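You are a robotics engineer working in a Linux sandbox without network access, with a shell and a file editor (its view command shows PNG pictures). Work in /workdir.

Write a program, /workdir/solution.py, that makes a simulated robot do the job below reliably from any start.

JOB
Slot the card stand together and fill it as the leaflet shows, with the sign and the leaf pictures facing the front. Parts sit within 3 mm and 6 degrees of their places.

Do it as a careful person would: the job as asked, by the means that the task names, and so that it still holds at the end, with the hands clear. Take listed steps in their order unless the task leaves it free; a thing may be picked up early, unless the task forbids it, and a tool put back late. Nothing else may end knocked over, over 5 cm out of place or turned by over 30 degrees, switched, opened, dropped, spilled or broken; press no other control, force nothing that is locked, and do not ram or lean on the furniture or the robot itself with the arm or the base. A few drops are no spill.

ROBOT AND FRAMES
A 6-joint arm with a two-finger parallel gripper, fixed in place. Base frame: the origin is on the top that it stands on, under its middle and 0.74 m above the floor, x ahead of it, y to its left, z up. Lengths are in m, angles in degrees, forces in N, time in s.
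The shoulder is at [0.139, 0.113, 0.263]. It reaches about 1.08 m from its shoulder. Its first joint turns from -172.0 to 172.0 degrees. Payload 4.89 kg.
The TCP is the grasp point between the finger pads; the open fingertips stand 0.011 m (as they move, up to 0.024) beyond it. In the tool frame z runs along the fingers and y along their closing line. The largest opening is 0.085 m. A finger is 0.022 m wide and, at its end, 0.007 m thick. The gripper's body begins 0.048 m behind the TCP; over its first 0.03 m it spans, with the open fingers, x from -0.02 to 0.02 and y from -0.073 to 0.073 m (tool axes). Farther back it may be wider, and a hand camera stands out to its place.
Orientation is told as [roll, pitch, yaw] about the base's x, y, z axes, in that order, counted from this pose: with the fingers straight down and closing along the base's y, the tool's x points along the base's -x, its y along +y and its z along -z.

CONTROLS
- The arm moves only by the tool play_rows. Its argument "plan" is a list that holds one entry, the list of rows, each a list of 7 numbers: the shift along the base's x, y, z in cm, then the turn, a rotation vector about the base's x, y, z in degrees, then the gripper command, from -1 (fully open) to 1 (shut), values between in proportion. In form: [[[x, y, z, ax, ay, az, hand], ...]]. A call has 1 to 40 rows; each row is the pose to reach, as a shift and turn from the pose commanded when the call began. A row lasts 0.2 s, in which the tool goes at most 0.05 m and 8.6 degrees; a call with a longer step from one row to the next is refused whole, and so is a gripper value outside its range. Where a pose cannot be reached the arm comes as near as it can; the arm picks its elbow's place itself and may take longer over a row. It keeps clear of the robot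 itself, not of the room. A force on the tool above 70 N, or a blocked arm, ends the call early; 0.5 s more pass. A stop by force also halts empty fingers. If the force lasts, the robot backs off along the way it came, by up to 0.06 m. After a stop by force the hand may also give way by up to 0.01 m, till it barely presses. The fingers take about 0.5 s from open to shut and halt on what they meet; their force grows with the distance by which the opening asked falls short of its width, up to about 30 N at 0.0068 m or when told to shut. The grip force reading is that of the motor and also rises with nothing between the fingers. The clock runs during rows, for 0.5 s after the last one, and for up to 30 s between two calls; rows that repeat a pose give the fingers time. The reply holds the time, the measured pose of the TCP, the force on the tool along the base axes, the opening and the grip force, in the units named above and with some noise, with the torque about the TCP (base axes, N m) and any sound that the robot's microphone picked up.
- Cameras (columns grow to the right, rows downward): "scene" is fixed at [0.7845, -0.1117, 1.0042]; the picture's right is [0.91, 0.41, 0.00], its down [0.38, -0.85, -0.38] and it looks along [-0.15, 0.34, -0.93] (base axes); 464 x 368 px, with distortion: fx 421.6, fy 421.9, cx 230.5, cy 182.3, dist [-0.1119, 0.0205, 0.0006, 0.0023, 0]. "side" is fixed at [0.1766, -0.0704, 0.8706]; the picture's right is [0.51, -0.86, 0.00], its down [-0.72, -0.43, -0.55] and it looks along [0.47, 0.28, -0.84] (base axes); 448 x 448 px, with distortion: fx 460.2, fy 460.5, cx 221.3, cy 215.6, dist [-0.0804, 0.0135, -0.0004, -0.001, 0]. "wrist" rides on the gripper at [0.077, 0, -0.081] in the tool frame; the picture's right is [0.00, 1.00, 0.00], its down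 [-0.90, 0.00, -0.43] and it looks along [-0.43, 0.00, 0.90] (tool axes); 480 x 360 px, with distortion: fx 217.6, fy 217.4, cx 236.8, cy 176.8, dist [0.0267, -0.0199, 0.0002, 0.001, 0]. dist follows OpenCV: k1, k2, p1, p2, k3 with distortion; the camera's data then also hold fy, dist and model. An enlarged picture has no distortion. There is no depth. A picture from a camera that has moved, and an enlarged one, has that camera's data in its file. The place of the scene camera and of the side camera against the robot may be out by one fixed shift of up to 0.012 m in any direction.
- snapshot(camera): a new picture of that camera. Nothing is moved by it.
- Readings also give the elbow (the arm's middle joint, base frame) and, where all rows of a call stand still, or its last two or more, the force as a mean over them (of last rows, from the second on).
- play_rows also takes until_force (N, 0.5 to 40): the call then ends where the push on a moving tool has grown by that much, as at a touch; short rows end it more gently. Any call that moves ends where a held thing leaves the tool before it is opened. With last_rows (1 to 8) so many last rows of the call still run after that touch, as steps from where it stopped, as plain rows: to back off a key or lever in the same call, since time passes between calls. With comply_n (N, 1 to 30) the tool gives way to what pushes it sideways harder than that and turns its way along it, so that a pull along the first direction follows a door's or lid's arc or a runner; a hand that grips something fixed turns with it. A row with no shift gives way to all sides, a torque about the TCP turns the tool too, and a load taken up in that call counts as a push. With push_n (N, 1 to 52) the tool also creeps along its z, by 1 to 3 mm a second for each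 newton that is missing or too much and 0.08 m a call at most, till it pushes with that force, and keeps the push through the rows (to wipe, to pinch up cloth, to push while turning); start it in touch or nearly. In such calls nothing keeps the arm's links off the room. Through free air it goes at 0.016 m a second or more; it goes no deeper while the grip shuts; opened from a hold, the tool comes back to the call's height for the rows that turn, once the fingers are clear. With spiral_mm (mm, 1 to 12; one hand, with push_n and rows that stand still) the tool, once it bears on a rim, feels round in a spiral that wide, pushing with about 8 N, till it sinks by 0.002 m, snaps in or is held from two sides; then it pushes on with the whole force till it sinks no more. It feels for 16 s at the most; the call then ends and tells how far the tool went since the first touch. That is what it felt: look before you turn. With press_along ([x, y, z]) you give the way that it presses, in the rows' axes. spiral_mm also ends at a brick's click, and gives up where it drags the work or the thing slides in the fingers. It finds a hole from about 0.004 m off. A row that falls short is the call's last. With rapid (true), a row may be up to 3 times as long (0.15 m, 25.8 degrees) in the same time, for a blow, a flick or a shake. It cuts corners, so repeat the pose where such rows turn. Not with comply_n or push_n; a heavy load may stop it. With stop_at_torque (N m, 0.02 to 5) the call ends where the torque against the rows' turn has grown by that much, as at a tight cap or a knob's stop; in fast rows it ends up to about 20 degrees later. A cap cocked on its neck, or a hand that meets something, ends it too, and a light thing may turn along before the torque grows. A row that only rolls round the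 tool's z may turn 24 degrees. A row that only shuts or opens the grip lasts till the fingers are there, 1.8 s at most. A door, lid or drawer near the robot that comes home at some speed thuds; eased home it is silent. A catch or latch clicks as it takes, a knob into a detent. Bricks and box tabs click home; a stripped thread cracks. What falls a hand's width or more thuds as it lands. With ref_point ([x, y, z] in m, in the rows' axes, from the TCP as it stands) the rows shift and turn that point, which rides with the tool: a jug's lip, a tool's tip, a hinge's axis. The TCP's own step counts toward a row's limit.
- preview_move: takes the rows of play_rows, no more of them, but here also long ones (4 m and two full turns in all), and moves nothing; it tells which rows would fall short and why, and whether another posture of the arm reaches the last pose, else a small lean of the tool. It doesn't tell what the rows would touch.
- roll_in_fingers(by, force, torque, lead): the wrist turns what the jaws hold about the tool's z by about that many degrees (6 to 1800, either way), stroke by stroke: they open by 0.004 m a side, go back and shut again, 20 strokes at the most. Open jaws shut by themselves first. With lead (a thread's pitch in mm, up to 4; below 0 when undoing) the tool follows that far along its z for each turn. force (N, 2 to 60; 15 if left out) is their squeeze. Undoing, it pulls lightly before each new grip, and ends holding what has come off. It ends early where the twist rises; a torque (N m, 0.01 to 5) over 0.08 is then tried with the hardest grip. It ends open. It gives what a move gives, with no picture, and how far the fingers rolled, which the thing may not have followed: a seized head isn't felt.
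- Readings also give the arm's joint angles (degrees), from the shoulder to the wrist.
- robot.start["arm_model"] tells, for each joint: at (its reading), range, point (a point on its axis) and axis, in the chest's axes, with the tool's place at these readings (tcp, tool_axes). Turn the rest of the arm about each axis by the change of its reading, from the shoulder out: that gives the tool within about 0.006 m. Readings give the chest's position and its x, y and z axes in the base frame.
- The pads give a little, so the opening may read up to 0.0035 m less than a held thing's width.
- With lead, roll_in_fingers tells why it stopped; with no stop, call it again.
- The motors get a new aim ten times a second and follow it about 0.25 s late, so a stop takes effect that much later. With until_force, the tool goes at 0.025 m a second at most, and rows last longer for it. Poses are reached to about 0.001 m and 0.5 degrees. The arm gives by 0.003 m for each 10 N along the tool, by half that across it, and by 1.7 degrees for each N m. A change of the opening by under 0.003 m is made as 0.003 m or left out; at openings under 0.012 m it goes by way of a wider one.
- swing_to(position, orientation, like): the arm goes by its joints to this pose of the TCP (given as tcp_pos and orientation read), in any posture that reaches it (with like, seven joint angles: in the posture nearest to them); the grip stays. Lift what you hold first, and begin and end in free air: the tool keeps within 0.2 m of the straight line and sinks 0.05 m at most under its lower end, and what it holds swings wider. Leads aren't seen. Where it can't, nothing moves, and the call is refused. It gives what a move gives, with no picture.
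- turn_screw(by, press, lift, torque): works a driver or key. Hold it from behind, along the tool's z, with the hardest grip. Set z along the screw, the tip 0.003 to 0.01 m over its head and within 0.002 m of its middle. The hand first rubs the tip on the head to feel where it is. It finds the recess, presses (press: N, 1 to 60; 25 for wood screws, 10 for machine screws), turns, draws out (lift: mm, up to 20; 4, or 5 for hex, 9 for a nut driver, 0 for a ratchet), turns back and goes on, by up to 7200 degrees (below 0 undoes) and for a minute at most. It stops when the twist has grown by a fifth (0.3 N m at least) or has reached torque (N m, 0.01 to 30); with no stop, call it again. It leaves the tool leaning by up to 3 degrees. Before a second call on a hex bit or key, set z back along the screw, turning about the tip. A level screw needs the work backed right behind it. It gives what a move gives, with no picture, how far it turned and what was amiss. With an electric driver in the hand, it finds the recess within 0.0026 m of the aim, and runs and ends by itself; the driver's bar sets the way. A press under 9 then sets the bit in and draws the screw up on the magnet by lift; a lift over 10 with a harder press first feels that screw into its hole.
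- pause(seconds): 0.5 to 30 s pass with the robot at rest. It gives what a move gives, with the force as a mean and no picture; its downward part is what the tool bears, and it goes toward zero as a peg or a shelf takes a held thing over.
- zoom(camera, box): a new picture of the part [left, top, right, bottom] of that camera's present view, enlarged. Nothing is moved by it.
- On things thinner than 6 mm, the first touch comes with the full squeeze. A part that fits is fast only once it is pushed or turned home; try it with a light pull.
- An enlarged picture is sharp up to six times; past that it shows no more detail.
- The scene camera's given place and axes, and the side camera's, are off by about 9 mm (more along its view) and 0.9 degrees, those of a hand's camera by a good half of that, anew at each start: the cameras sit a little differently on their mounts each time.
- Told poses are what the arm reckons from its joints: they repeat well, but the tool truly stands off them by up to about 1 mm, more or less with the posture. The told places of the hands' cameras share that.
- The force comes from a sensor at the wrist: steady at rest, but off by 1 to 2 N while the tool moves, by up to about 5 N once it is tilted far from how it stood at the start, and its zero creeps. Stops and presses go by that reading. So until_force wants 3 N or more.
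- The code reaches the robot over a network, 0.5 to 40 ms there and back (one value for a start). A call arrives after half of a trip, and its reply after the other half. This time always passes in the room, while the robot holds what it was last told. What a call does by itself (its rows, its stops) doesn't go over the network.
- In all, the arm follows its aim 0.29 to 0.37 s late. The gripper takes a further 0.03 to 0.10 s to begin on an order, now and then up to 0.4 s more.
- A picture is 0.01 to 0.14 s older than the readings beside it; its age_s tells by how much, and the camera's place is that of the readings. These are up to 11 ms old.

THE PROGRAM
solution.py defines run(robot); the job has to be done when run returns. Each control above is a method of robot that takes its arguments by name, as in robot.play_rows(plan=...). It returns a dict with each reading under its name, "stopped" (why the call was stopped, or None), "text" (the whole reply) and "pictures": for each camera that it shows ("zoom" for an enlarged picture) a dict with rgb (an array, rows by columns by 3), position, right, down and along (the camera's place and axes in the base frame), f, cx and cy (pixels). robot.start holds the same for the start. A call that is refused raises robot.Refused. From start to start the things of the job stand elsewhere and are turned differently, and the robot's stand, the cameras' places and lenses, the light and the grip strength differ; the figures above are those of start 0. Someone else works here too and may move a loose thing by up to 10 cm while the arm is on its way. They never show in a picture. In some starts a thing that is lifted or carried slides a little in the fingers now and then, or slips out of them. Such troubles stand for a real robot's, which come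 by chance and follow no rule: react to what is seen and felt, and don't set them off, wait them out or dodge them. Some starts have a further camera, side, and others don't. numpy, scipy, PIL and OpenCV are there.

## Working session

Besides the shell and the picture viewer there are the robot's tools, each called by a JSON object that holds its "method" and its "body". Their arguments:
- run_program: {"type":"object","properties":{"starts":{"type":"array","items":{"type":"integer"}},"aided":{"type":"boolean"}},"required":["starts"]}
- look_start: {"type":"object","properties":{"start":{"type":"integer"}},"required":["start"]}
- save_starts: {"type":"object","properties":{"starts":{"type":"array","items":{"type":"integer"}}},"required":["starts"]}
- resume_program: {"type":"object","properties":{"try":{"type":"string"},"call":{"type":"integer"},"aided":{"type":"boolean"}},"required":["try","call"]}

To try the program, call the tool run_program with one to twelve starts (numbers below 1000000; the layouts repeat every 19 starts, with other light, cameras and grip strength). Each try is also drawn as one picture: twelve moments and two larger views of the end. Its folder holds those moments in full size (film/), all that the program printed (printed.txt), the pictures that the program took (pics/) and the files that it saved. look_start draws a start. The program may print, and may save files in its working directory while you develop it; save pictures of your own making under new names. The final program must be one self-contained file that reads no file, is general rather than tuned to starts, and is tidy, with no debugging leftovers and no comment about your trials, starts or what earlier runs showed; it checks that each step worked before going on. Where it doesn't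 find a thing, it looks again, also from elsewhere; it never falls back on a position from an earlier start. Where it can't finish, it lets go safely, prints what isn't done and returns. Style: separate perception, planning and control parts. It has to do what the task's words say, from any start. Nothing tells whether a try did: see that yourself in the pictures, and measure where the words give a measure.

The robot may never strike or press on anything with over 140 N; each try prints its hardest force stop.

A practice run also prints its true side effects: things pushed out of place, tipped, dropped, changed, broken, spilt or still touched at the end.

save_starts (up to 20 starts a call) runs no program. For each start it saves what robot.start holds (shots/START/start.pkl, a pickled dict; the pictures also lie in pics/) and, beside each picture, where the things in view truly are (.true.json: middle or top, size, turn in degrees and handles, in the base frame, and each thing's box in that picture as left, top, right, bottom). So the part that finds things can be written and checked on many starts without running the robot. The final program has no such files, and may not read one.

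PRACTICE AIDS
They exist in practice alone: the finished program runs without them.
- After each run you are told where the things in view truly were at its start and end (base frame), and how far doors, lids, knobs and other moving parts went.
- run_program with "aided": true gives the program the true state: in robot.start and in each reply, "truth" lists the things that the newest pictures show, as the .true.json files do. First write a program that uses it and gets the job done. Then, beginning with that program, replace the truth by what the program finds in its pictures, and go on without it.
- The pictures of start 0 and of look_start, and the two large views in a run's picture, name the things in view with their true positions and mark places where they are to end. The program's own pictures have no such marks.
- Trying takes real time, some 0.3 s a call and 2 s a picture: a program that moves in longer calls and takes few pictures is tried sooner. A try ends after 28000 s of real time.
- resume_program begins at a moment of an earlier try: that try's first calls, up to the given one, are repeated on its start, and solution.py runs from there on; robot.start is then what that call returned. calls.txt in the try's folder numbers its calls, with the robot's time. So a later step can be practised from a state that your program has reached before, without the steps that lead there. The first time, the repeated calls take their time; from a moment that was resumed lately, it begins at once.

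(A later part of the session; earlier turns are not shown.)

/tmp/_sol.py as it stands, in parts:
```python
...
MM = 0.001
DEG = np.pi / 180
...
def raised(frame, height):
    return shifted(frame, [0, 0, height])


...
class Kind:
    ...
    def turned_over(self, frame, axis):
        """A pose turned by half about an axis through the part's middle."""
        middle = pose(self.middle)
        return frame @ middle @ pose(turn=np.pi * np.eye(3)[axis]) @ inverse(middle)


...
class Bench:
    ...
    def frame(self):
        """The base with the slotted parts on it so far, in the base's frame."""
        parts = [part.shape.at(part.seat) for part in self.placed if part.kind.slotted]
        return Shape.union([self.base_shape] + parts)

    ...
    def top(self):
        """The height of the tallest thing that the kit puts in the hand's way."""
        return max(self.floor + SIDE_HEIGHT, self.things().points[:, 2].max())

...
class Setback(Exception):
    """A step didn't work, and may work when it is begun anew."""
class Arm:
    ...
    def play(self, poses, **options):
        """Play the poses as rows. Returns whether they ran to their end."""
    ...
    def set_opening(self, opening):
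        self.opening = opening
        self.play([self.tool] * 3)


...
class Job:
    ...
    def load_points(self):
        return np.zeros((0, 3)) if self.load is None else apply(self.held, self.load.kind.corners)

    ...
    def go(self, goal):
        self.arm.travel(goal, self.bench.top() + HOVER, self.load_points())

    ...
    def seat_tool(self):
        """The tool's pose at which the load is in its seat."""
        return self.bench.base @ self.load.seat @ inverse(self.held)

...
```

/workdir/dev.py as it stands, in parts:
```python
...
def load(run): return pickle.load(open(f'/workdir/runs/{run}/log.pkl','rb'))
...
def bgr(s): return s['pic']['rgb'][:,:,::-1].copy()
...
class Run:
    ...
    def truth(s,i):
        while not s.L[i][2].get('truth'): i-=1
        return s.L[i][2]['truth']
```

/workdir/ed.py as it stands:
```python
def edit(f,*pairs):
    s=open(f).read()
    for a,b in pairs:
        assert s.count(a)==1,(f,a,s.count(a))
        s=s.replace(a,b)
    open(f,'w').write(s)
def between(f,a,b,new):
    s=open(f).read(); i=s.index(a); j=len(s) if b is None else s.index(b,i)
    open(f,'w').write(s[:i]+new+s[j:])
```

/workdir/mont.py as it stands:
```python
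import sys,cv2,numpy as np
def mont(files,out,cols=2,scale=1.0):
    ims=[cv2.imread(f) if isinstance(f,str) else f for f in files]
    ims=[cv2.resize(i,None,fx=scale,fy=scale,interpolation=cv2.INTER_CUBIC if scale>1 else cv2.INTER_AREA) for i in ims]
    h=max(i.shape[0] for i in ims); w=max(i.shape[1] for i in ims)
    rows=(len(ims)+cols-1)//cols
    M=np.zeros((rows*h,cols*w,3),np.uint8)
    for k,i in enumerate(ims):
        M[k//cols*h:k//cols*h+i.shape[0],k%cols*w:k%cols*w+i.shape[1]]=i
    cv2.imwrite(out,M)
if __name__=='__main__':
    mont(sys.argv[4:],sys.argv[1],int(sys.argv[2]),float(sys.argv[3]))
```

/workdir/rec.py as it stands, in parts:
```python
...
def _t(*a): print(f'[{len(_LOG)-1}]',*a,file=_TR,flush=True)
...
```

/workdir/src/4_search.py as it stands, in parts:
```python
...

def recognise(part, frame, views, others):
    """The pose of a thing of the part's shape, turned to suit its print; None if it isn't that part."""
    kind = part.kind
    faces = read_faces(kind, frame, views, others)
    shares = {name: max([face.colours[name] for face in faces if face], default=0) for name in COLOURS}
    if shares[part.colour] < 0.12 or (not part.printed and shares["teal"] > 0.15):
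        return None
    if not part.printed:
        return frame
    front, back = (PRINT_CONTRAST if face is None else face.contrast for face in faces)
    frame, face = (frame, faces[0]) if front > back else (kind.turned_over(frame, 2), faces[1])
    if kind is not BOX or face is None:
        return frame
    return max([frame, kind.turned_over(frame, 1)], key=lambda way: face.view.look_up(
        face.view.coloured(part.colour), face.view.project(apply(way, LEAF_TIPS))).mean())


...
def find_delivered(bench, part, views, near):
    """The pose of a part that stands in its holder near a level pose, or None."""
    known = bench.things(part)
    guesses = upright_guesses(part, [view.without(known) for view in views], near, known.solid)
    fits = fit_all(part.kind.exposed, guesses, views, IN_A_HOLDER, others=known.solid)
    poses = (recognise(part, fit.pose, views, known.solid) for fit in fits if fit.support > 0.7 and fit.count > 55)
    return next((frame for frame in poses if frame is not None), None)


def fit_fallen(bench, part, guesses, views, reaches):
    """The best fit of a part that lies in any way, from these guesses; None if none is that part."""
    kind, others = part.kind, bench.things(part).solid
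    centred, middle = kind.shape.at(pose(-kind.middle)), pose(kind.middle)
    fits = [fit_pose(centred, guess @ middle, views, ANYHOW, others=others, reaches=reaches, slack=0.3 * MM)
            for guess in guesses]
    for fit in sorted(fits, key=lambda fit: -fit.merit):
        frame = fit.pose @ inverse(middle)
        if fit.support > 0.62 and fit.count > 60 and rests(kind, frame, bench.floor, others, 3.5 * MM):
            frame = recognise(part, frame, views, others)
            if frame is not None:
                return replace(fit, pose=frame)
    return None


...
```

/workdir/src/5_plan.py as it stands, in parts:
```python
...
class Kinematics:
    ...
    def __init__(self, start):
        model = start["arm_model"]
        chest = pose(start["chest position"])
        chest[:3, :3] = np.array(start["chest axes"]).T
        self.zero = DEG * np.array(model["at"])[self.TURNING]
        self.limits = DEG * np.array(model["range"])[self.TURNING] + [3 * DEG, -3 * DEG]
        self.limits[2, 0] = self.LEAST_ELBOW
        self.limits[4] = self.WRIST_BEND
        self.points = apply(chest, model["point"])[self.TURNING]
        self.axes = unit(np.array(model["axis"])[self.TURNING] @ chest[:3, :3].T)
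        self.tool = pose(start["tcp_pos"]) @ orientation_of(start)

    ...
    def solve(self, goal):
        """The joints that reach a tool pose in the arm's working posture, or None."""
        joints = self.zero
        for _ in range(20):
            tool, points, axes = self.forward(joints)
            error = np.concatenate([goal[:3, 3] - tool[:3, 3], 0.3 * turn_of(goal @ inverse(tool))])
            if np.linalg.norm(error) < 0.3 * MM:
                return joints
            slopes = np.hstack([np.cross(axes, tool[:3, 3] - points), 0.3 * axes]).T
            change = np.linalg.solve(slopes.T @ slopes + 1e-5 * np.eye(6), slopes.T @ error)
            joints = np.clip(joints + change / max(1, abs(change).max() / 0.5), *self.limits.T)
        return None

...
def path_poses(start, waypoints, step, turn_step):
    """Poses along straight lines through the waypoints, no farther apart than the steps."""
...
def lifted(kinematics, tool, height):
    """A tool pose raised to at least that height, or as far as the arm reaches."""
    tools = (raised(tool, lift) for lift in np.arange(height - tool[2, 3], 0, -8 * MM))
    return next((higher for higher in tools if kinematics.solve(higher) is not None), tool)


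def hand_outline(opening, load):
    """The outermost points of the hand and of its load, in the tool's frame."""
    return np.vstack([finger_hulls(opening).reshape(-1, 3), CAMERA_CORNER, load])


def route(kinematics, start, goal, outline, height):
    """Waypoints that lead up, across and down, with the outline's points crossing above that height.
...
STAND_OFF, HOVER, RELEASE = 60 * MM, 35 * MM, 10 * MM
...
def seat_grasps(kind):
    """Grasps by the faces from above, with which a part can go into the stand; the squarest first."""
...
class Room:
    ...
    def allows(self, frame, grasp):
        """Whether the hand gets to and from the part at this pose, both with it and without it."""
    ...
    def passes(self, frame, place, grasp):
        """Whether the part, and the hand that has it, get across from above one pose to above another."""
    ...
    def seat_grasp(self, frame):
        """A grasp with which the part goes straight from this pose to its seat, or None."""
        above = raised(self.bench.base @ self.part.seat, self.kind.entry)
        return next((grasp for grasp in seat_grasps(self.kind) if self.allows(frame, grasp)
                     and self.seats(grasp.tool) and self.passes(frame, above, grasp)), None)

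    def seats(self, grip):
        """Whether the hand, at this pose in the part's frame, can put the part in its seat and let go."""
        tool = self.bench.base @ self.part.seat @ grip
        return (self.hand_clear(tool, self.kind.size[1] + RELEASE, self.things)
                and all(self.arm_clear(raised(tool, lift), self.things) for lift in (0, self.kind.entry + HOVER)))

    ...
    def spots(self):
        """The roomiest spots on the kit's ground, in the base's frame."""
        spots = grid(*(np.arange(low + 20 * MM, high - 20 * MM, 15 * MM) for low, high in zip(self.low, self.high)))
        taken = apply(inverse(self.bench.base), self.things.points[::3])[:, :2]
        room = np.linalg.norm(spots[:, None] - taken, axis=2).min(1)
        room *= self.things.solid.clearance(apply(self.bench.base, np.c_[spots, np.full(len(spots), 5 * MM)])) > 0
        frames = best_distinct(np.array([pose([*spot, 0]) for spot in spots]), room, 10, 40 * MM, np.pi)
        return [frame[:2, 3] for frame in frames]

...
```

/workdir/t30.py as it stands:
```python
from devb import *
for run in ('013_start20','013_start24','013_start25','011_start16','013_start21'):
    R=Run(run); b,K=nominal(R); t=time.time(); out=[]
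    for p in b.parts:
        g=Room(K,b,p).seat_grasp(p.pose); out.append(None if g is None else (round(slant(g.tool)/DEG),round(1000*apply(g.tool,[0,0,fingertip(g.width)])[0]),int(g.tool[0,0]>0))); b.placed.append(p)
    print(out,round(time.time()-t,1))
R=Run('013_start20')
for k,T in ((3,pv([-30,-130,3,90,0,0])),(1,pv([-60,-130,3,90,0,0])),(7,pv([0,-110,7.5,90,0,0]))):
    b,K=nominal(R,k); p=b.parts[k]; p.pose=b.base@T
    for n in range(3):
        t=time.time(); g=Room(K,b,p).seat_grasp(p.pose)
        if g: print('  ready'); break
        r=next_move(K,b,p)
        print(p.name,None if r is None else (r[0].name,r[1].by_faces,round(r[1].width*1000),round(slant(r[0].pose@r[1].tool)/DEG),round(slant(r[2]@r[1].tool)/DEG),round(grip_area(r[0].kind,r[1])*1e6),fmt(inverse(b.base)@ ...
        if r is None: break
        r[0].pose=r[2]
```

```bash
cd /workdir; python - <<'E'
from ed import *
edit('src/5_plan.py',
('''            if np.linalg.norm(error) < 0.3 * MM:
                return joints
''','''            if np.linalg.norm(error) < 0.3 * MM:
                joints = np.append(joints[:5], (joints[5] + np.pi) % (2 * np.pi) - np.pi)
                return joints if abs(joints[5]) < self.most_roll else None
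'''),
("        self.limits[4] = self.WRIST_BEND\n","        self.most_roll = self.limits[5, 1] - 5 * DEG\n        self.limits[4:] = self.WRIST_BEND, (-np.inf, np.inf)\n"),
('''        return next((grasp for grasp in seat_grasps(self.kind) if self.allows(frame, grasp)
                     and self.seats(grasp.tool) and self.passes(frame, above, grasp)), None)
''','''        return next((grasp for grasp in seat_grasps(self.kind)
                     if self.seats(grasp) and self.allows(frame, grasp) and self.passes(frame, above, grasp)), None)
'''),
('''    def seats(self, grip):
        """Whether the hand, at this pose in the part's frame, can put the part in its seat and let go."""
        tool = self.bench.base @ self.part.seat @ grip
''','''    @lru_cache(maxsize=200)
    def seats(self, grasp):
        """Whether the hand can put the part in its seat with this grasp, and let go."""
        tool = self.bench.base @ self.part.seat @ grasp.tool
'''),
('''        room = np.linalg.norm(spots[:, None] - taken, axis=2).min(1)
''','''        room = np.minimum(np.linalg.norm(spots[:, None] - taken, axis=2).min(1),
                          np.minimum(spots - self.low, self.high - spots).min(1) + 20 * MM)
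'''))
edit('src/4_search.py',("def recognise(part, frame, views, others):","def recognise(bench, part, frame, views, others):"),
('''    if not part.printed:
        return frame
''','''    if not part.printed:
        backward = kind.symmetric and frame[:3, 0] @ bench.base[:3, 0] < 0
        return kind.turned_over(frame, 2) if backward else frame
'''),("(recognise(part, fit.pose, views, known.solid) for fit in fits if fit.support > 0.7 and fit.count > 55)","(recognise(bench, part, fit.pose, views, known.solid)\n             for fit in fits if fit.support > 0.7 and fit.count > 55)"),
("frame = recognise(part, frame, views, others)","frame = recognise(bench, part, frame, views, others)"))
E
python t30.py
cat > drop.py <<'E'

# ---- development: deliberate drops ----
import random as _rnd
_install=Job.install
_PLAN=None
_carry=Job.carry
def _dropping(self):
    global _PLAN
    if _PLAN is None:
        _rnd.seed(int(abs(self.bench.base[0,3])*1e7)+SEED); _PLAN=set(_rnd.sample(range(11),NDROP))
    k=self.bench.parts.index(self.load)
    if k in _PLAN:
        _PLAN.discard(k); arm=self.arm
        hover=self.load.kind.entry+HOVER; drop=-(self.load_points()@self.seat_tool()[2,:3]).min()
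        goal=lifted(arm.kinematics,raised(self.seat_tool(),hover),self.bench.top()+HOVER+drop)
        P=path_poses(arm.tool,route(arm.kinematics,arm.tool,goal,hand_outline(0,self.load_points()),self.bench.top()+HOVER),30*MM,6*DEG)
        n=_rnd.randint(2,len(P)); arm.play(P[:n]+P[n-1:n])
        _t('DROP',self.load.name,n,len(P),arm.tool[:3,3]*1000)
        arm.set_opening(arm.width+8*MM); arm.opening=0; arm.play([arm.tool]*5); raise Setback('dropped')
    _carry(self)
Job.carry=_dropping
SEED,NDROP=0,4
E
./build.sh rec.py drop.py
```

```text
[(0, 10, 0), (0, 10, 0), (0, 0, 0), (0, 0, 0), (0, 0, 0), (0, 0, 0), (0, 0, 0), (23, 0, 0), (8, 36, 0), (0, 0, 0), (30, -12, 0)] 4.1
[(0, 10, 0), (0, 10, 0), (0, 0, 0), (0, 0, 0), (0, 0, 0), (0, 0, 0), (0, 0, 0), (8, 0, 0), (0, 24, 0), (0, 0, 0), (14, 0, 0)] 1.7
[(0, 10, 0), (0, 10, 0), (0, 0, 0), (0, 0, 0), (0, 0, 0), (0, 0, 0), (0, 0, 0), (8, 0, 0), (0, 24, 0), (0, 0, 0), (14, 0, 0)] 1.1
[(0, 10, 0), (0, 10, 0), (0, 0, 0), (0, 0, 0), (0, 0, 0), (0, 0, 0), (0, 0, 0), (26, 0, 0), (8, 36, 0), (0, 0, 0), (30, -12, 0)] 3.1
[(0, 10, 0), (0, 10, 0), (0, 0, 0), (0, 0, 0), (0, 0, 0), (0, 0, 0), (0, 0, 0), (26, 0, 0), (8, 36, 0), (0, 0, 0), (30, -12, 0)] 3.0
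plain rail 1 ('plain rail 1', np.False_, 60, 15, 75, 47, array([ -80.  , -128.5 ,   68.  , -127.28,    0.  ,  127.28]), array([-7.1 , 18.65, 30.  ])) 2.4
plain rail 1 ('plain rail 1', np.True_, 6, 45, 45, 292, array([-110. , -128.5,    0. ,    0. ,    0. ,  150. ]), array([-8.94,  0.  , 66.74])) 1.1
  ready
left stepped side ('left stepped side', np.False_, 63, 15, 75, 47, array([-110. , -128.5,    0. ,    0. ,    0. ,  180. ]), array([33.68, 18.05, 73.84])) 1.5
  ready
red card box ('red card box', np.False_, 78, 30, 60, 198, array([-143.77, -148.  ,   54.  ,  -23.51,   87.75,   23.51]), array([-4.52, 10.48, 39.  ])) 2.6
red card box ('red card box', np.True_, 15, 30, 60, 331, array([-110. , -128.5,    0. ,    0. ,    0. ,    0. ]), array([-9.25,  0.  , 81.45])) 1.1
  ready
2002 solution.py
```

{"method": "run_program", "body": {"starts": [26,27,28], "aided": true}}

```text
start 26: the program ran to its end; ended at 789 s after 420 calls; force stops 0; side effects: none; picture: runs/014_start26/film.png
truly, at the start (base frame, m): stand base middle [0.636, -0.311, 0.024], turned -45.0 degrees; stepped side middle [0.524, -0.231, 0.075], turned -45.0 degrees; stepped side middle [0.486, -0.192, 0.075], turned -45.0 degrees; sign rail middle [0.322, -0.207, 0.039], turned -45.0 degrees; plain rail middle [0.365, -0.165, 0.039], turned -45.0 degrees; plain rail middle [0.407, -0.122, 0.039], turned -45.0 degrees; plain rail middle [0.45, -0.08, 0.039], turned -45.0 degrees; plain rail middle [0.492, -0.038, 0.039], turned -45.0 degrees; red card box middle [0.784, -0.593, 0.048], turned -45.0 degrees; yellow card box middle [0.778, -0.402, 0.048], turned -45.0 degrees; green card box middle [0.686, -0.494, 0.048], turned -45.0 degrees; purple card box middle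 [0.877, -0.502, 0.048], turned -45.0 degrees; green leaf blotter middle [0.361, 0.167, 0.024], turned -45.0 degrees; red leaf blotter middle [0.291, 0.098, 0.024], turned -45.0 degrees; felt pad middle [0.222, 0.028, 0.024], turned -45.0 degrees
truly, at the end (base frame, m): stand base middle [0.636, -0.311, 0.024], turned -45.0 degrees; stepped side middle [0.666, -0.332, 0.094], turned -45.0 degrees; stepped side middle [0.615, -0.281, 0.094], turned -45.0 degrees; sign rail middle [0.603, -0.344, 0.07], turned -45.0 degrees; plain rail middle [0.622, -0.325, 0.09], turned -45.0 degrees; plain rail middle [0.64, -0.307, 0.11], turned -45.0 degrees; plain rail middle [0.658, -0.289, 0.13], turned -45.0 degrees; plain rail middle [0.677, -0.27, 0.15], turned -45.0 degrees; red card box middle [0.613, -0.335, 0.119], turned -45.0 degrees; yellow card box middle [0.631, -0.316, 0.139], turned -46.0 degrees; green card box middle [0.65, -0.298, 0.159], turned -45.0 degrees; purple card box middle [0.668, -0.28, 0.179], turned -45.0 degrees; green leaf blotter middle [0.361, 0.167, 0.024], turned -45.0 degrees; red leaf blotter middle [0.291, 0.098, 0.024], turned -45.0 degrees; felt pad middle [0.222, 0.028, 0.024], turned -45.0 degrees
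Setback: dropped
Setback: the right stepped side didn't stay as it was set down
Setback: dropped
Setback: stopped in row 7: the held thing left the tool; the commanded pose is now the measured one
Setback: dropped
Setback: dropped
cpu 108 calls 421

start 27: the program ran to its end; ended at 578 s after 313 calls; force stops 0; side effects: stand rail3 is still touched; picture: runs/014_start27/film.png
truly, at the start (base frame, m): stand base middle [0.76, 0.231, 0.024], turned 0.0 degrees; stepped side middle [0.625, 0.208, 0.075], turned 0.0 degrees; stepped side middle [0.57, 0.208, 0.075], turned 0.0 degrees; sign rail middle [0.465, 0.082, 0.039], turned 0.0 degrees; plain rail middle [0.465, 0.142, 0.039], turned 0.0 degrees; plain rail middle [0.465, 0.202, 0.039], turned 0.0 degrees; plain rail middle [0.465, 0.262, 0.039], turned 0.0 degrees; plain rail middle [0.465, 0.322, 0.039], turned 0.0 degrees; red card box middle [1.065, 0.137, 0.048], turned 0.0 degrees; yellow card box middle [0.925, 0.267, 0.048], turned 0.0 degrees; green card box middle [0.925, 0.137, 0.048], turned 0.0 degrees; purple card box middle [1.065, 0.267, 0.048], turned 0.0 degrees; felt pad middle [0.237, 0.177, 0.024], turned 0.0 degrees; red leaf blotter middle [0.237, 0.275, 0.024], turned 0.0 degrees; green leaf blotter middle [0.237, 0.373, 0.024], turned 0.0 degrees; grey project board middle [0.76, 0.207, 0.014], turned 0.0 degrees
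truly, at the end (base frame, m): stand base middle [0.759, 0.232, 0.024], turned 0.0 degrees; stepped side middle [0.717, 0.175, 0.111], turned -22.0 degrees; stepped side middle [0.652, 0.2, 0.089], turned -27.0 degrees; sign rail middle [0.683, 0.141, 0.069], turned -20.0 degrees; plain rail middle [0.678, 0.182, 0.115], turned -22.0 degrees; plain rail middle [0.68, 0.163, 0.088], turned -23.0 degrees; plain rail middle [0.782, 0.25, 0.338], turned 40.0 degrees; plain rail middle [0.465, 0.322, 0.039], turned 0.0 degrees; red card box middle [1.065, 0.137, 0.048], turned 0.0 degrees; yellow card box middle [0.925, 0.267, 0.048], turned 0.0 degrees; green card box middle [0.925, 0.137, 0.048], turned 0.0 degrees; purple card box middle [1.065, 0.267, 0.048], turned 0.0 degrees; grey project board middle [0.76, 0.207, 0.014], turned 0.0 degrees; card stand leaflet middle [0.81, 0.498, 0.133], turned 3.0 degrees
Setback: dropped
Setback: the plain rail 2 didn't go in
Setback: the plain rail 2 didn't go in
Setback: dropped
Setback: the stand wasn't where it had been
Setback: the stand wasn't where it had been
Setback: the stand wasn't where it had been
Setback: the stand wasn't where it had been
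Setback: the stand wasn't where it had been
Setback: the stand wasn't where it had been
Setback: the stand wasn't where it had been
Setback: the stand wasn't where it had been
Setback: the stand wasn't where it had been
Not done: there were too many setbacks
cpu 94 calls 314

start 28: the program ran to its end; ended at 2531 s after 1308 calls; force stops 0; side effects: none; picture: runs/014_start28/film.png
truly, at the start (base frame, m): stand base middle [0.76, 0.23, 0.024], turned 0.0 degrees; stepped side middle [0.625, 0.208, 0.075], turned 0.0 degrees; stepped side middle [0.57, 0.208, 0.075], turned 0.0 degrees; sign rail middle [0.465, 0.082, 0.039], turned 0.0 degrees; plain rail middle [0.465, 0.142, 0.039], turned 0.0 degrees; plain rail middle [0.465, 0.202, 0.039], turned 0.0 degrees; plain rail middle [0.465, 0.262, 0.039], turned 0.0 degrees; plain rail middle [0.465, 0.322, 0.039], turned 0.0 degrees; red card box middle [1.065, 0.137, 0.048], turned 0.0 degrees; yellow card box middle [0.925, 0.267, 0.048], turned 0.0 degrees; green card box middle [0.925, 0.137, 0.048], turned 0.0 degrees; purple card box middle [1.065, 0.267, 0.048], turned 0.0 degrees; green leaf blotter middle [0.237, 0.373, 0.024], turned 0.0 degrees; red leaf blotter middle [0.237, 0.275, 0.024], turned 0.0 degrees; felt pad middle [0.237, 0.177, 0.024], turned 0.0 degrees; leaf press leaflet middle [0.025, 0.564, 0.133], turned 0.0 degrees
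truly, at the end (base frame, m): stand base middle [0.76, 0.23, 0.024], turned -1.0 degrees; stepped side middle [0.796, 0.237, 0.094], turned -1.0 degrees; stepped side middle [0.724, 0.237, 0.094], turned -1.0 degrees; sign rail middle [0.76, 0.184, 0.07], turned 0.0 degrees; plain rail middle [0.76, 0.236, 0.11], turned 0.0 degrees; plain rail middle [0.76, 0.21, 0.09], turned 0.0 degrees; plain rail middle [0.76, 0.262, 0.13], turned -1.0 degrees; plain rail middle [0.761, 0.288, 0.15], turned 0.0 degrees; red card box middle [0.777, 0.136, 0.039], turned -1.0 degrees; yellow card box middle [0.925, 0.267, 0.048], turned 0.0 degrees; green card box middle [0.647, 0.1, 0.048], turned -1.0 degrees; purple card box middle [1.065, 0.267, 0.048], turned 0.0 degrees; grey project board middle [0.76, 0.207, 0.014], turned 0.0 degrees; card stand leaflet middle [0.855, 0.509, 0.133], turned -7.0 degrees
Setback: the right stepped side didn't go in
Setback: stopped in row 12: the held thing left the tool; the commanded pose is now the measured one
Setback: the left stepped side wasn't where it had been
Setback: stopped in row 4: the held thing left the tool; the commanded pose is now the measured one
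Setback: dropped
Setback: dropped
Setback: dropped
Setback: the red card box isn't upright yet
Setback: the red card box isn't upright yet
Setback: the red card box isn't upright yet
Setback: stopped in row 4: the held thing left the tool; the commanded pose is now the measured one
Setback: the red card box isn't upright yet
Setback: stopped in row 10: the held thing left the tool; the commanded pose is now the measured one
Setback: stopped in row 9: the held thing left the tool; the commanded pose is now the measured one
Setback: stopped in row 15: the held thing left the tool; the commanded pose is now the measured one
Setback: the red card box isn't upright yet
Not done: there were too many setbacks
cpu 300 calls 1309
```

```bash
cd /workdir; cat > tr.sh <<'E'
#!/bin/bash
grep -v "delivered\|  stand 0\|fit seems\|seated True\|  held 0.[89]\|  held 1\|fit pick 0.[89]\|fit pick 1\|picked w" runs/$1/trace.txt | cut -c1-190
E
chmod +x tr.sh; ./tr.sh 014_start26 | grep -v "insert 5\|let go" | head -70; echo; ./tr.sh 014_start27 | sed -n 14,50p
```

```text
[13] calibrate [ 76.2  -0.2 -79.6] [ 636.18 -312.55    9.63    0.      0.    -45.28] 1.00/924/17
[25] == right stepped side [10.  0. 82.] 0
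[33] DROP right stepped side 10 14 [ 620.7 -288.6  259.2]
[34]    SOUND heard thud
[35] install RAISED Setback('dropped')
[43]    find_fallen right stepped side 0.81/473/12 c=[ 535.55 -270.12   39.92] up=[-0.02 -0.98 -0.19] yaw=46 7s
[49]    refit_fallen right stepped side 0.88/565/17 c=[ 535.54 -270.1    38.51] up=[-0.01 -0.98 -0.19] yaw=46 1s
[49]   MOVE ('right stepped side', 'edges', 52, 'slants', 15, 75, 'area', 47, 'c=[-109.98 -127.65   65.  ] up=[-1.  0.  0.] yaw=-0') 2s
[49] == right stepped side [-44. -15.  23.] 100
[60]   held 0.71/197/8 2 [0.45 0.92 0.15 0.13 0.16 2.26]
[71]    refit_fallen right stepped side None  1s
[71] install RAISED Setback("the right stepped side didn't stay as it was set down")
[77]    find_fallen right stepped side 0.85/521/16 c=[ 510.28 -279.47   33.58] up=[-0.3  -0.95 -0.01] yaw=-133 5s
[83]    refit_fallen right stepped side 0.86/591/18 c=[ 510.16 -278.88   33.38] up=[-0.32 -0.95  0.01] yaw=-133 1s
[83]   MOVE ('left stepped side', 'faces', 6, 'slants', 0, 0, 'area', 297, 'c=[-154.98   82.35   66.  ] up=[0. 0. 1.] yaw=30') 4s
[83] == left stepped side [10.  0. 98.] 0
[93]   held 0.79/115/14 2 [ 1.15 -0.28 -0.08  0.01 -0.63 -0.21]
[104]    refit_fallen left stepped side 0.92/759/21 c=[ 585.4  -144.27   75.67] up=[0. 0. 1.] yaw=-15 1s
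[104]   MOVE ('right stepped side', 'edges', 61, 'slants', 11, 60, 'area', 79, 'c=[-109.98 -127.65   65.  ] up=[-1.  0.  0.] yaw=-0') 3s
[104] == right stepped side [-22. -14.  42.] 90
[106]     fit pick 0.79/182/14 
[114]   held 0.78/196/12 2 [ 0.52  0.46  1.05  0.37  0.53 -1.54]
[125]    refit_fallen right stepped side 0.88/432/19 c=[ 468.35 -324.97   74.97] up=[-1.  0.  0.] yaw=-39 1s
[125] == right stepped side [ 1.  0. 84.] 23
[146] == left stepped side [10.  0. 82.] 0
[167] == sign rail [ 0.  0. 64.] 0
[187] == plain rail 1 [ 0.  0. 64.] 0
[195] DROP plain rail 1 19 19 [ 621.5 -327.7  260.1]
[197] install RAISED Setback('dropped')
[205]    find_fallen plain rail 1 0.92/227/21 c=[ 622.63 -326.19   90.16] up=[ 0.01 -0.    1.  ] yaw=-45 5s
[211]    refit_fallen plain rail 1 0.99/266/25 c=[ 622.49 -325.88   90.76] up=[ 0. -0.  1.] yaw=-45 1s
[211] == plain rail 2 [ 0.  0. 64.] 0
[219]    STOP stopped in row 7: the held thing left the tool; the commanded pose is now the measured one [0.421, -0.1339, 0.2595] [-0.1, -0.4, 0.5] 0.0
[219] install RAISED Setback('stopped in row 7: the held thing left the tool; the commanded pose is now the measured one')
[227]    find_fallen plain rail 2 0.95/249/21 c=[ 407.78 -123.41   39.77] up=[0.   0.01 1.  ] yaw=-45 7s
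[233]    refit_fallen plain rail 2 0.98/267/25 c=[ 407.71 -123.07   39.27] up=[ 0. -0.  1.] yaw=-45 1s
[233] == plain rail 2 [ 0.  0. 64.] 0
[253] == plain rail 3 [ 0.  0. 64.] 0
[273] == plain rail 4 [ 0.  0. 64.] 0
[281] DROP plain rail 4 12 19 [ 584.3 -155.   258.8]
[283] install RAISED Setback('dropped')
[291]    find_fallen plain rail 4 0.63/224/3 c=[ 583.05 -153.45   51.82] up=[ 0.24  0.   -0.97] yaw=-45 7s
[297]    refit_fallen plain rail 4 0.91/244/22 c=[ 582.42 -153.27   53.88] up=[ 0.23 -0.    0.97] yaw=-45 1s
[297] == plain rail 4 [ 0.  0. 64.] 0
[315] == red card box [-3.  0. 85.] 8
[336] == yellow card box [24.  0. 84.] 0
[344] DROP yellow card box 6 16 [ 794.5 -420.2  273.3]
[345]    SOUND heard thud
[346] install RAISED Setback('dropped')
[354]    find_fallen yellow card box 0.99/234/25 c=[ 786.   -410.55   47.94] up=[0.01 0.01 1.  ] yaw=-45 5s
[360]    refit_fallen yellow card box 1.00/261/26 c=[ 785.78 -410.29   48.96] up=[0.   0.01 1.  ] yaw=-45 1s
[360] == yellow card box [12.  0. 84.] 0
[381] == green card box [ 0.  0. 84.] 0
[400] == purple card box [-6.  0. 86.] 14

[94]    refit_fallen sign rail 1.00/299/27 c=[587.78 125.45  39.15] up=[0. 0. 1.] yaw=0 1s
[94] == sign rail [ 0.  0. 64.] 0
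[96]     fit pick 0.71/28/8 
[112]   insert 5 [ 0.5  -0.14  0.44 -0.3  -0.31 -0.29] [-0.3, 0.4, 1.2]
[112]   let go 0.0061 c=[760.58 185.88  70.05] up=[ 0.01 -0.01  1.  ] yaw=-0 [-0.3, 0.4, 1.2]
[115] == plain rail 1 [ 0.  0. 64.] 0
[133]   insert 5 [ 0.66  0.4   1.07  0.1  -0.25 -0.08] [-0.2, -0.3, 2.2]
[133]   let go 0.0061 c=[760.71 211.75  90.54] up=[0. 0. 1.] yaw=-0 [-0.2, -0.3, 2.2]
[136] == plain rail 2 [ 0.  0. 64.] 0
[160] insert RAISED Setback("the plain rail 2 didn't go in")
[160] install RAISED Setback("the plain rail 2 didn't go in")
[177] insert RAISED Setback("the plain rail 2 didn't go in")
[177] install RAISED Setback("the plain rail 2 didn't go in")
[181]   let go 0.0061 c=[649.36 104.03  42.52] up=[-0. -0.  1.] yaw=0 [-0.1, -0.1, 0.8]
[189]    refit_fallen plain rail 2 1.00/288/27 c=[649.54 104.02  39.4 ] up=[0. 0. 1.] yaw=0 1s
[189] == plain rail 2 [ 0.  0. 64.] 0
[207]   insert 5 [ 0.27  0.04  0.46 -0.3  -0.16  0.06] [0.0, 0.2, 2.1]
[207]   let go 0.0061 c=[760.4  237.62 109.96] up=[ 0.   -0.01  1.  ] yaw=0 [0.0, 0.2, 2.1]
[210] == plain rail 3 [ 0.  0. 64.] 0
[218] DROP plain rail 3 15 19 [686.3 262.8 258.7]
[220] install RAISED Setback('dropped')
[220]   let go 0.0 c=[686.25 262.68 224.68] up=[ 0. -0.  1.] yaw=0 [-0.6, -0.4, 0.4]
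[228]    find_fallen plain rail 3 0.93/231/21 c=[678.04 263.15 122.15] up=[0.24 0.01 0.97] yaw=0 7s
[234]    refit_fallen plain rail 3 0.96/245/25 c=[678.03 263.43 121.97] up=[0.24 0.   0.97] yaw=0 1s
[234] == plain rail 3 [ 0.  0. 64.] 0
[246]    SOUND heard thud
[249] install RAISED Setback("the stand wasn't where it had been")
[257] install RAISED Setback("the stand wasn't where it had been")
[265] install RAISED Setback("the stand wasn't where it had been")
[273] install RAISED Setback("the stand wasn't where it had been")
[281] install RAISED Setback("the stand wasn't where it had been")
[289] install RAISED Setback("the stand wasn't where it had been")
[297] install RAISED Setback("the stand wasn't where it had been")
[305] install RAISED Setback("the stand wasn't where it had been")
[313] install RAISED Setback("the stand wasn't where it had been")
```

View /workdir/runs/014_start27/film.png

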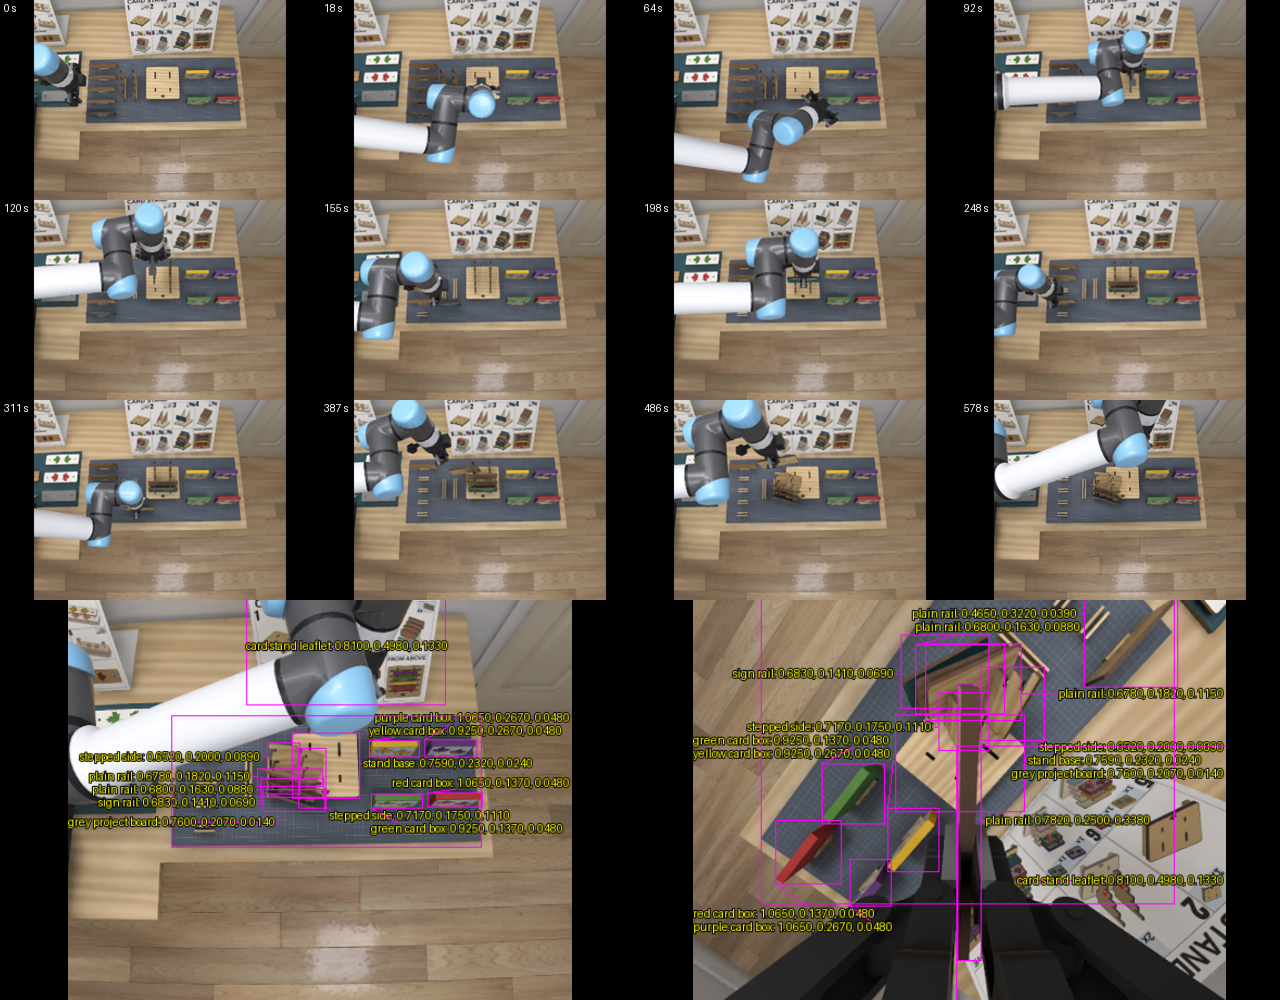

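```bash
cd /workdir; sed -n '/== plain rail 2/,/refit_fallen plain rail 2/p' runs/014_start27/trace.txt | head -22 | cut -c1-150; python - <<'E'
from dev import *
R=Run('014_start27')
for i in list(range(148,161))+list(range(165,178)):
    n,k,r=R.L[i]
    if n=='play_rows': print(i,k.get('until_force'),np.array(r['tcp_pos'])*1000,r['orientation'],r['force'],r['moment'],bool(r['stopped']))
print([t['centre'] for t in R.truth(147) if 'rail' in t['name'] or 'side' in t['name'] or 'base' in t['name']])
E
grep -v delivered runs/014_start28/trace.txt | sed -n 7,30p | cut -c1-170; ./tr.sh 014_start28 | sed -n '/== red card/,$p' | grep -v "let go\|==" | head -30
```

```text
[136] == plain rail 2 [ 0.  0. 64.] 0
[138]     fit pick 0.86/32/11 
[143]   picked w 0.0061 [-6.32  0.24  0.12 -0.01  0.04  0.03]
[145]   stand 0 0.93/556/21 [ 0.2  -0.18  0.32 -0.08 -0.05  0.08]
[148]   held 0.97/32/18 2 [ 5.72  0.03  1.64 -0.   -0.45 -0.1 ]
[149]   stand 0 0.95/526/22 [-0.15  0.19 -0.24 -0.11 -0.02 -0.01]
[160] insert RAISED Setback("the plain rail 2 didn't go in")
[160] install RAISED Setback("the plain rail 2 didn't go in")
[162]   stand 0 0.93/567/21 [-0.07 -0.11  0.1  -0.15 -0.05  0.06]
[165]   held 1.00/29/16 2 [ 0.02  0.07  0.46  0.   -0.09  0.09]
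[166]   stand 0 0.93/513/21 [-0.11  0.28 -0.19 -0.16 -0.05 -0.04]
[177] insert RAISED Setback("the plain rail 2 didn't go in")
[177] install RAISED Setback("the plain rail 2 didn't go in")
[179]   held 1.00/19/11 1 [ 0.15  0.    0.09 -0.   -0.2  -0.  ]
[181]   let go 0.0061 c=[649.36 104.03  42.52] up=[-0. -0.  1.] yaw=0 [-0.1, -0.1, 0.8]
[189]    refit_fallen plain rail 2 1.00/288/27 c=[649.54 104.02  39.4 ] up=[0. 0. 1.] yaw=0 1s
[189] == plain rail 2 [ 0.  0. 64.] 0
[191]     fit pick 0.82/31/9 
[196]   picked w 0.0061 [-5.15  0.05  0.01  0.08 -0.   -0.39]
[198]   stand 0 0.94/562/22 [ 0.19 -0.04  0.28 -0.09 -0.12  0.  ]
[201]   held 0.97/30/15 2 [ 4.93  0.28 -0.34 -0.   -0.13 -0.06]
[202]   stand 0 0.93/508/21 [-0.01 -0.12 -0.23 -0.11 -0.1  -0.05]
150 8 [754.1 237.7 185.5] [0.1, -0.1, 0.4] [0.0, -0.4, 1.1] [0.07, -0.01, 0.0] False
151 8 [754.1 237.8 180.9] [0.1, 0.3, 0.0] [0.2, 0.0, 0.4] [0.01, 0.03, 0.0] False
152 8 [754.1 236.9 179. ] [0.1, 0.3, 0.0] [-0.1, -0.1, 0.6] [0.01, -0.03, 0.01] False
153 8 [755.3 237.7 176. ] [-0.5, -0.1, 0.5] [-0.4, 0.5, 0.4] [-0.06, -0.04, 0.0] False
154 10 [754.5 237.6 145. ] [0.1, -0.1, 0.5] [0.0, -0.4, 2.0] [0.03, -0.02, -0.01] True
155 16 [755.1 237.5 145. ] [0.2, 0.0, 0.2] [0.0, -0.7, 1.6] [0.1, 0.0, -0.02] True
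156 8 [755.8 237.6 146.9] [-0.3, 0.7, 0.2] [0.4, -0.3, 0.0] [0.09, 0.07, -0.01] False
157 10 [757.1 237.8 145.3] [-0.2, 0.3, 0.2] [-0.1, -0.1, 1.9] [0.05, -0.06, 0.0] True
158 8 [751.5 237.9 147.8] [0.3, 0.2, 0.2] [0.5, 0.3, 0.2] [-0.03, 0.06, -0.03] False
159 10 [751.7 237.4 144.8] [0.4, -0.3, 0.3] [0.2, -0.1, 1.7] [0.03, -0.02, -0.01] True
160 None [751.3 237.4 176.5] [0.1, 0.1, 0.3] [-0.3, -0.4, -0.2] [0.06, -0.04, -0.01] False
167 8 [754.5 236.7 185.5] [-0.3, 0.2, -0.1] [0.4, 0.0, 0.7] [0.0, 0.05, 0.01] False
168 8 [754.4 237.8 181.1] [0.1, 0.6, 0.3] [0.0, -0.6, 0.4] [0.09, -0.02, 0.0] False
169 8 [754.1 237.6 177.2] [0.0, 0.0, 0.3] [0.2, -0.6, 0.8] [0.08, 0.02, -0.01] False
170 8 [754.1 237.6 176.2] [0.1, 0.1, -0.2] [0.0, -0.1, 0.7] [0.01, 0.0, 0.0] False
171 10 [754.4 237.6 145.1] [0.1, 0.2, -0.2] [-0.2, -0.6, 2.3] [0.08, -0.08, 0.0] True
172 16 [754.5 237.6 145. ] [0.1, 0.3, 0.1] [-0.6, -0.5, 2.4] [0.07, -0.15, -0.01] True
173 8 [755.6 237.3 147. ] [-0.4, 0.4, 0.1] [0.0, 0.2, 0.1] [0.09, 0.0, -0.03] False
174 10 [756.9 237.5 144.9] [-0.3, -0.1, 0.2] [0.0, -0.4, 1.3] [0.09, 0.01, 0.02] True
175 8 [751.8 236.9 147.9] [0.2, 0.8, 0.2] [0.1, 0.4, -0.1] [0.03, -0.01, -0.01] False
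176 10 [752.6 237.3 144.9] [0.2, 0.3, 0.2] [0.5, -0.7, 2.5] [0.1, -0.1, 0.0] True
177 None [751.6 237.  176.3] [0.2, 0.6, 0.2] [0.6, -0.3, 0.0] [0.04, 0.07, -0.01] False
[[0.76, 0.231, 0.024], [0.796, 0.239, 0.094], [0.724, 0.238, 0.094], [0.761, 0.185, 0.07], [0.767, 0.237, 0.177], [0.761, 0.211, 0.09], [0.465, 0.262, 0.039], [0.465, 0.322, 0.039]]
[13] calibrate [ 79.6  -4.  -90. ] [760.01 229.62   9.     0.     0.    -0.23] 1.00/932/18
[25] == right stepped side [10.  0. 82.] 0
[27]     fit pick 0.88/101/17 
[32]   picked w 0.0061 [-0.51  0.66  0.68  0.34  0.14  0.07]
[34]   stand 0 1.00/143/19 [ 0.01  0.45 -0.04 -0.03  0.01  0.02]
[37]   held 0.92/81/21 2 [ 1.79  0.19  0.25 -0.   -1.14 -0.05]
[38]   stand 0 1.00/130/19 [-0.13 -0.32 -0.19 -0.02 -0.01 -0.01]
[49] insert RAISED Setback("the right stepped side didn't go in")
[49] install RAISED Setback("the right stepped side didn't go in")
[51]   stand 0 1.00/156/19 [-0.03  0.36  0.17 -0.03  0.04 -0.32]
[54]   held 0.91/79/21 2 [ 0.96 -0.07 -3.91 -0.   -0.77  0.01]
[55]   stand 0 1.00/145/19 [ 0.18 -0.7   0.02  0.01  0.    0.  ]
[60]   insert 5 [ 0.04 -0.36  0.77 -0.01 -0.49 -0.21] [0.9, -0.1, 0.8]
[60]   let go 0.0061 c=[796.45 235.55  94.72] up=[ 0.01 -0.    1.  ] yaw=89 [0.9, -0.1, 0.8]
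[63]     fit seems_seated 0.94/116/22 [-0.71 -0.06  0.53  0.06 -0.01 -0.2 ]
[63]     fit seems_seated 0.86/175/19 [-2.11 -0.19 -1.35  0.07 -0.24 -0.11]
[63]     fit seems_seated 0.76/151/14 [-4.77 -0.14 -0.52  0.18 -0.03 -0.01]
[63]   seated True 1
[63] == left stepped side [10.  0. 82.] 0
[65]     fit pick 0.93/107/19 
[70]   picked w 0.0061 [-0.46  0.29  0.77  0.05  0.18  0.  ]
[71]    STOP stopped in row 12: the held thing left the tool; the commanded pose is now the measured one [0.67, 0.2363, 0.2772] [0.9, -0.7, 0.7] 0.0
[71]    SOUND heard thud
[71] install RAISED Setback('stopped in row 12: the held thing left the tool; the commanded pose is now the measured one')
[324] DROP red card box 16 18 [775.5 191.1 301.7]
[325]    SOUND heard thud
[326] install RAISED Setback('dropped')
[334]    find_fallen red card box 0.91/366/13 c=[777.03 137.17  39.32] up=[-0.   -0.74  0.68] yaw=-0 5s
[340]    refit_fallen red card box 0.99/388/25 c=[776.85 136.79  39.93] up=[ 0.   -0.76  0.65] yaw=-0 1s
[340]   MOVE ('green card box', 'faces', 15, 'slants', 0, 0, 'area', 351, 'c=[-111.05 -130.46   39.  ] up=[0. 0. 1.] yaw=-0') 1s
[361]    refit_fallen green card box 1.00/214/27 c=[647.42  99.51  48.12] up=[-0.  0.  1.] yaw=-1 1s
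[361]   MOVE ('green card box', 'faces', 15, 'slants', 0, 0, 'area', 351, 'c=[-111.05 -130.46   39.  ] up=[0. 0. 1.] yaw=-0') 1s
[382]    refit_fallen green card box 1.00/214/25 c=[647.16  99.24  48.36] up=[-0.  0.  1.] yaw=-1 1s
[382]   MOVE ('green card box', 'faces', 15, 'slants', 0, 0, 'area', 351, 'c=[-111.05 -130.46   39.  ] up=[0. 0. 1.] yaw=-0') 1s
[403]    refit_fallen green card box 1.00/214/26 c=[646.69  99.05  48.08] up=[-0.  0.  1.] yaw=-1 1s
[403]   MOVE ('green card box', 'faces', 15, 'slants', 0, 0, 'area', 351, 'c=[-111.05 -130.46   39.  ] up=[0. 0. 1.] yaw=-0') 1s
[424]    refit_fallen green card box 1.00/214/27 c=[647.92  99.5   48.41] up=[0. 0. 1.] yaw=-1 1s
[424]   MOVE ('green card box', 'faces', 15, 'slants', 0, 0, 'area', 351, 'c=[-111.05 -130.46   39.  ] up=[0. 0. 1.] yaw=-0') 1s
[445]    refit_fallen green card box 1.00/214/27 c=[647.1   99.3   48.27] up=[-0.  0.  1.] yaw=-1 1s
[445]   MOVE ('green card box', 'faces', 15, 'slants', 0, 0, 'area', 351, 'c=[-111.05 -130.46   39.  ] up=[0. 0. 1.] yaw=-0') 1s
[466]    refit_fallen green card box 1.00/214/25 c=[646.96  99.39  48.67] up=[-0.  0.  1.] yaw=-1 1s
[466] install RAISED Setback("the red card box isn't upright yet")
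[466]   MOVE ('green card box', 'faces', 15, 'slants', 0, 0, 'area', 351, 'c=[-111.05 -130.46   39.  ] up=[0. 0. 1.] yaw=-0') 1s
[487]    refit_fallen green card box 1.00/219/25 c=[646.95 100.28  48.6 ] up=[-0.  0.  1.] yaw=-1 1s
[487]   MOVE ('green card box', 'faces', 15, 'slants', 0, 0, 'area', 351, 'c=[-111.05 -130.46   39.  ] up=[0. 0. 1.] yaw=-0') 1s
[508]    refit_fallen green card box 0.96/231/21 c=[650.4   99.57  49.12] up=[-0.    0.03  1.  ] yaw=-1 1s
[508]   MOVE ('green card box', 'faces', 15, 'slants', 2, 0, 'area', 351, 'c=[-111.05 -130.46   39.  ] up=[0. 0. 1.] yaw=-0') 1s
[529]    refit_fallen green card box 1.00/214/26 c=[646.41  98.83  48.22] up=[0. 0. 1.] yaw=-1 1s
[529]   MOVE ('green card box', 'faces', 15, 'slants', 0, 0, 'area', 351, 'c=[-111.05 -130.46   39.  ] up=[0. 0. 1.] yaw=-0') 1s
[550]    refit_fallen green card box 1.00/218/26 c=[646.84  99.52  48.34] up=[-0.  0.  1.] yaw=-1 1s
[550]   MOVE ('green card box', 'faces', 15, 'slants', 0, 0, 'area', 351, 'c=[-111.05 -130.46   39.  ] up=[0. 0. 1.] yaw=-0') 1s
[571]    refit_fallen green card box 1.00/214/27 c=[647.35  99.43  48.3 ] up=[-0.  0.  1.] yaw=-1 1s
[571]   MOVE ('green card box', 'faces', 15, 'slants', 0, 0, 'area', 351, 'c=[-111.05 -130.46   39.  ] up=[0. 0. 1.] yaw=-0') 1s
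[592]    refit_fallen green card box 1.00/219/26 c=[647.54 100.1   48.34] up=[-0.  0.  1.] yaw=-1 1s
```

```bash
cd /workdir; grep -n "let go" runs/014_start26/trace.txt | head -4; python - <<'E'
from dev import *
R=Run('014_start26')
for i in list(range(52,68))+list(range(111,121)):
    n,k,r=R.L[i]
    if n=='play_rows': print(i,len(k['plan'][0]),k.get('until_force'),np.array(r['tcp_pos'])*1000,r['orientation'],r['force'],r['moment'],r['width'],bool(r['stopped']),r.get('heard'))
    elif n=='zoom': print(i,[(t['centre'],t['yaw'],t['tilt'],t['foot_top_z']) for t in r['truth'] if 'side' in t['name']])
mont([bgr(R.S[i]) for i in (51,59,60,67,113,114)],'pics/o.png',3,.8)
E
```

```text
25:[35]   let go 0.0 c=[ 613.29 -295.82  243.09] up=[-0.  0.  1.] yaw=45 [0.2, -0.3, 0.8]
33:[63]   let go 0.0515 c=[ 468.36 -324.     74.03] up=[-1.    0.    0.01] yaw=-27 [-1.1, 0.3, 2.2]
43:[96]   let go 0.006 c=[ 585.59 -144.79   76.31] up=[-0.    0.01  1.  ] yaw=-15 [0.7, -0.5, 1.8]
50:[117]   let go 0.0612 c=[ 468.33 -324.68   74.26] up=[-1. -0. -0.] yaw=172 [-1.1, 0.0, 0.8]
52 2 None [ 525.6 -336.1  104.1] [0.4, 14.6, -133.8] [-0.1, -0.7, 0.8] [0.05, -0.01, 0.04] 0.0645 False None
53 10 8 [ 532.8 -328.1   61.2] [-0.1, 14.8, -133.9] [-0.4, -0.1, 0.8] [-0.01, -0.05, 0.01] 0.0645 False None
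54 2 None [ 532.8 -328.2   61.3] [-0.1, 14.8, -133.9] [-0.5, -0.4, 0.9] [0.03, -0.05, 0.02] 0.0645 False None
55 3 None [ 532.6 -328.1   61.4] [0.0, 14.8, -133.9] [-0.2, -0.3, 0.6] [0.04, 0.0, 0.05] 0.052 False None
56 4 None [ 532.7 -328.3   85.3] [0.0, 14.8, -133.9] [0.4, -0.6, -0.2] [0.05, 0.06, 0.04] 0.052 False None
57 40 None [ 427.8 -304.5  233.4] [1.0, -74.6, 33.1] [-1.4, 0.7, 0.1] [-0.06, -0.09, -0.1] 0.0515 False None
58 4 None [ 427.9 -304.7  154.1] [1.1, -74.6, 33.0] [-0.7, 0.7, 0.8] [-0.12, 0.0, -0.04] 0.0515 False None
59 [([0.469, -0.323, 0.109], -132.0, 91, [0.043, 0.175]), ([0.486, -0.192, 0.075], -45.0, 0, [0.009, 0.141])]
60 [([0.469, -0.323, 0.109], -132.0, 91, [0.043, 0.175]), ([0.486, -0.192, 0.075], -45.0, 0, [0.009, 0.141])]
61 2 None [ 427.3 -303.6  154.2] [-2.0, -72.9, 35.6] [-0.9, 0.4, 0.8] [-0.09, -0.01, -0.03] 0.0515 False None
62 8 4 [ 427.4 -303.6  124.1] [-1.9, -72.9, 35.6] [-1.4, 0.9, 0.3] [-0.06, -0.07, -0.11] 0.0515 False None
63 18 4 [ 427.6 -303.6  118.9] [-3.1, -72.9, 37.1] [-1.1, 0.3, 2.2] [-0.14, 0.03, -0.05] 0.0515 True None
64 3 None [ 427.5 -303.6  118.9] [-3.1, -72.9, 37.0] [-1.1, 0.2, 1.6] [-0.14, 0.05, -0.01] 0.0625 False None
65 5 None [ 403.9 -319.8  158.1] [-3.1, -72.8, 37.1] [-1.9, 0.5, 0.5] [-0.04, -0.11, -0.13] 0.0625 False None
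66 19 None [ 449.5 -335.   231.6] [0.2, -9.8, 29.7] [-0.6, -0.3, 0.4] [0.02, -0.08, 0.0] 0.0625 False None
67 [([0.51, -0.278, 0.033], -133.0, 90, [0.009, 0.056]), ([0.486, -0.192, 0.075], -45.0, 0, [0.009, 0.141])]
111 4 None [ 503.  -250.8   77.8] [0.6, 11.2, 47.4] [0.9, 0.3, -0.1] [-0.01, 0.14, -0.05] 0.0612 False None
112 27 None [ 441.3 -317.6  131.5] [-0.2, -59.8, 45.5] [-1.3, -0.2, 0.2] [-0.06, -0.12, 0.0] 0.0612 False None
113 [([0.469, -0.324, 0.109], -136.0, 90, [0.043, 0.174]), ([0.585, -0.143, 0.075], -105.0, 0, [0.009, 0.141])]
114 [([0.469, -0.324, 0.109], -136.0, 90, [0.043, 0.174]), ([0.585, -0.143, 0.075], -105.0, 0, [0.009, 0.141])]
115 2 None [ 440.1 -317.2  131.9] [-0.7, -61.8, 46.4] [-0.7, -0.7, -0.8] [0.07, -0.16, 0.08] 0.0612 False None
116 8 4 [ 439.2 -318.   100.3] [-0.3, -61.4, 46.1] [-1.2, -0.5, 0.3] [-0.04, -0.1, 0.02] 0.0612 False None
117 17 4 [ 440.1 -317.8   96.5] [-0.5, -61.4, 46.2] [-1.1, 0.0, 0.8] [-0.08, -0.09, 0.0] 0.0612 True None
118 3 None [ 440.1 -317.8   96.5] [-0.4, -61.4, 46.2] [-1.3, -0.2, 0.7] [-0.05, -0.09, -0.02] 0.0712 False None
119 3 None [ 421.1 -335.7  140.6] [-0.4, -61.3, 46.1] [-1.1, -0.2, 0.7] [-0.08, -0.09, -0.02] 0.0712 False None
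120 18 None [ 449.4 -335.3  232.5] [-0.4, -10.1, 29.9] [-0.2, -0.9, 0.1] [0.11, -0.05, 0.03] 0.0712 False None
```

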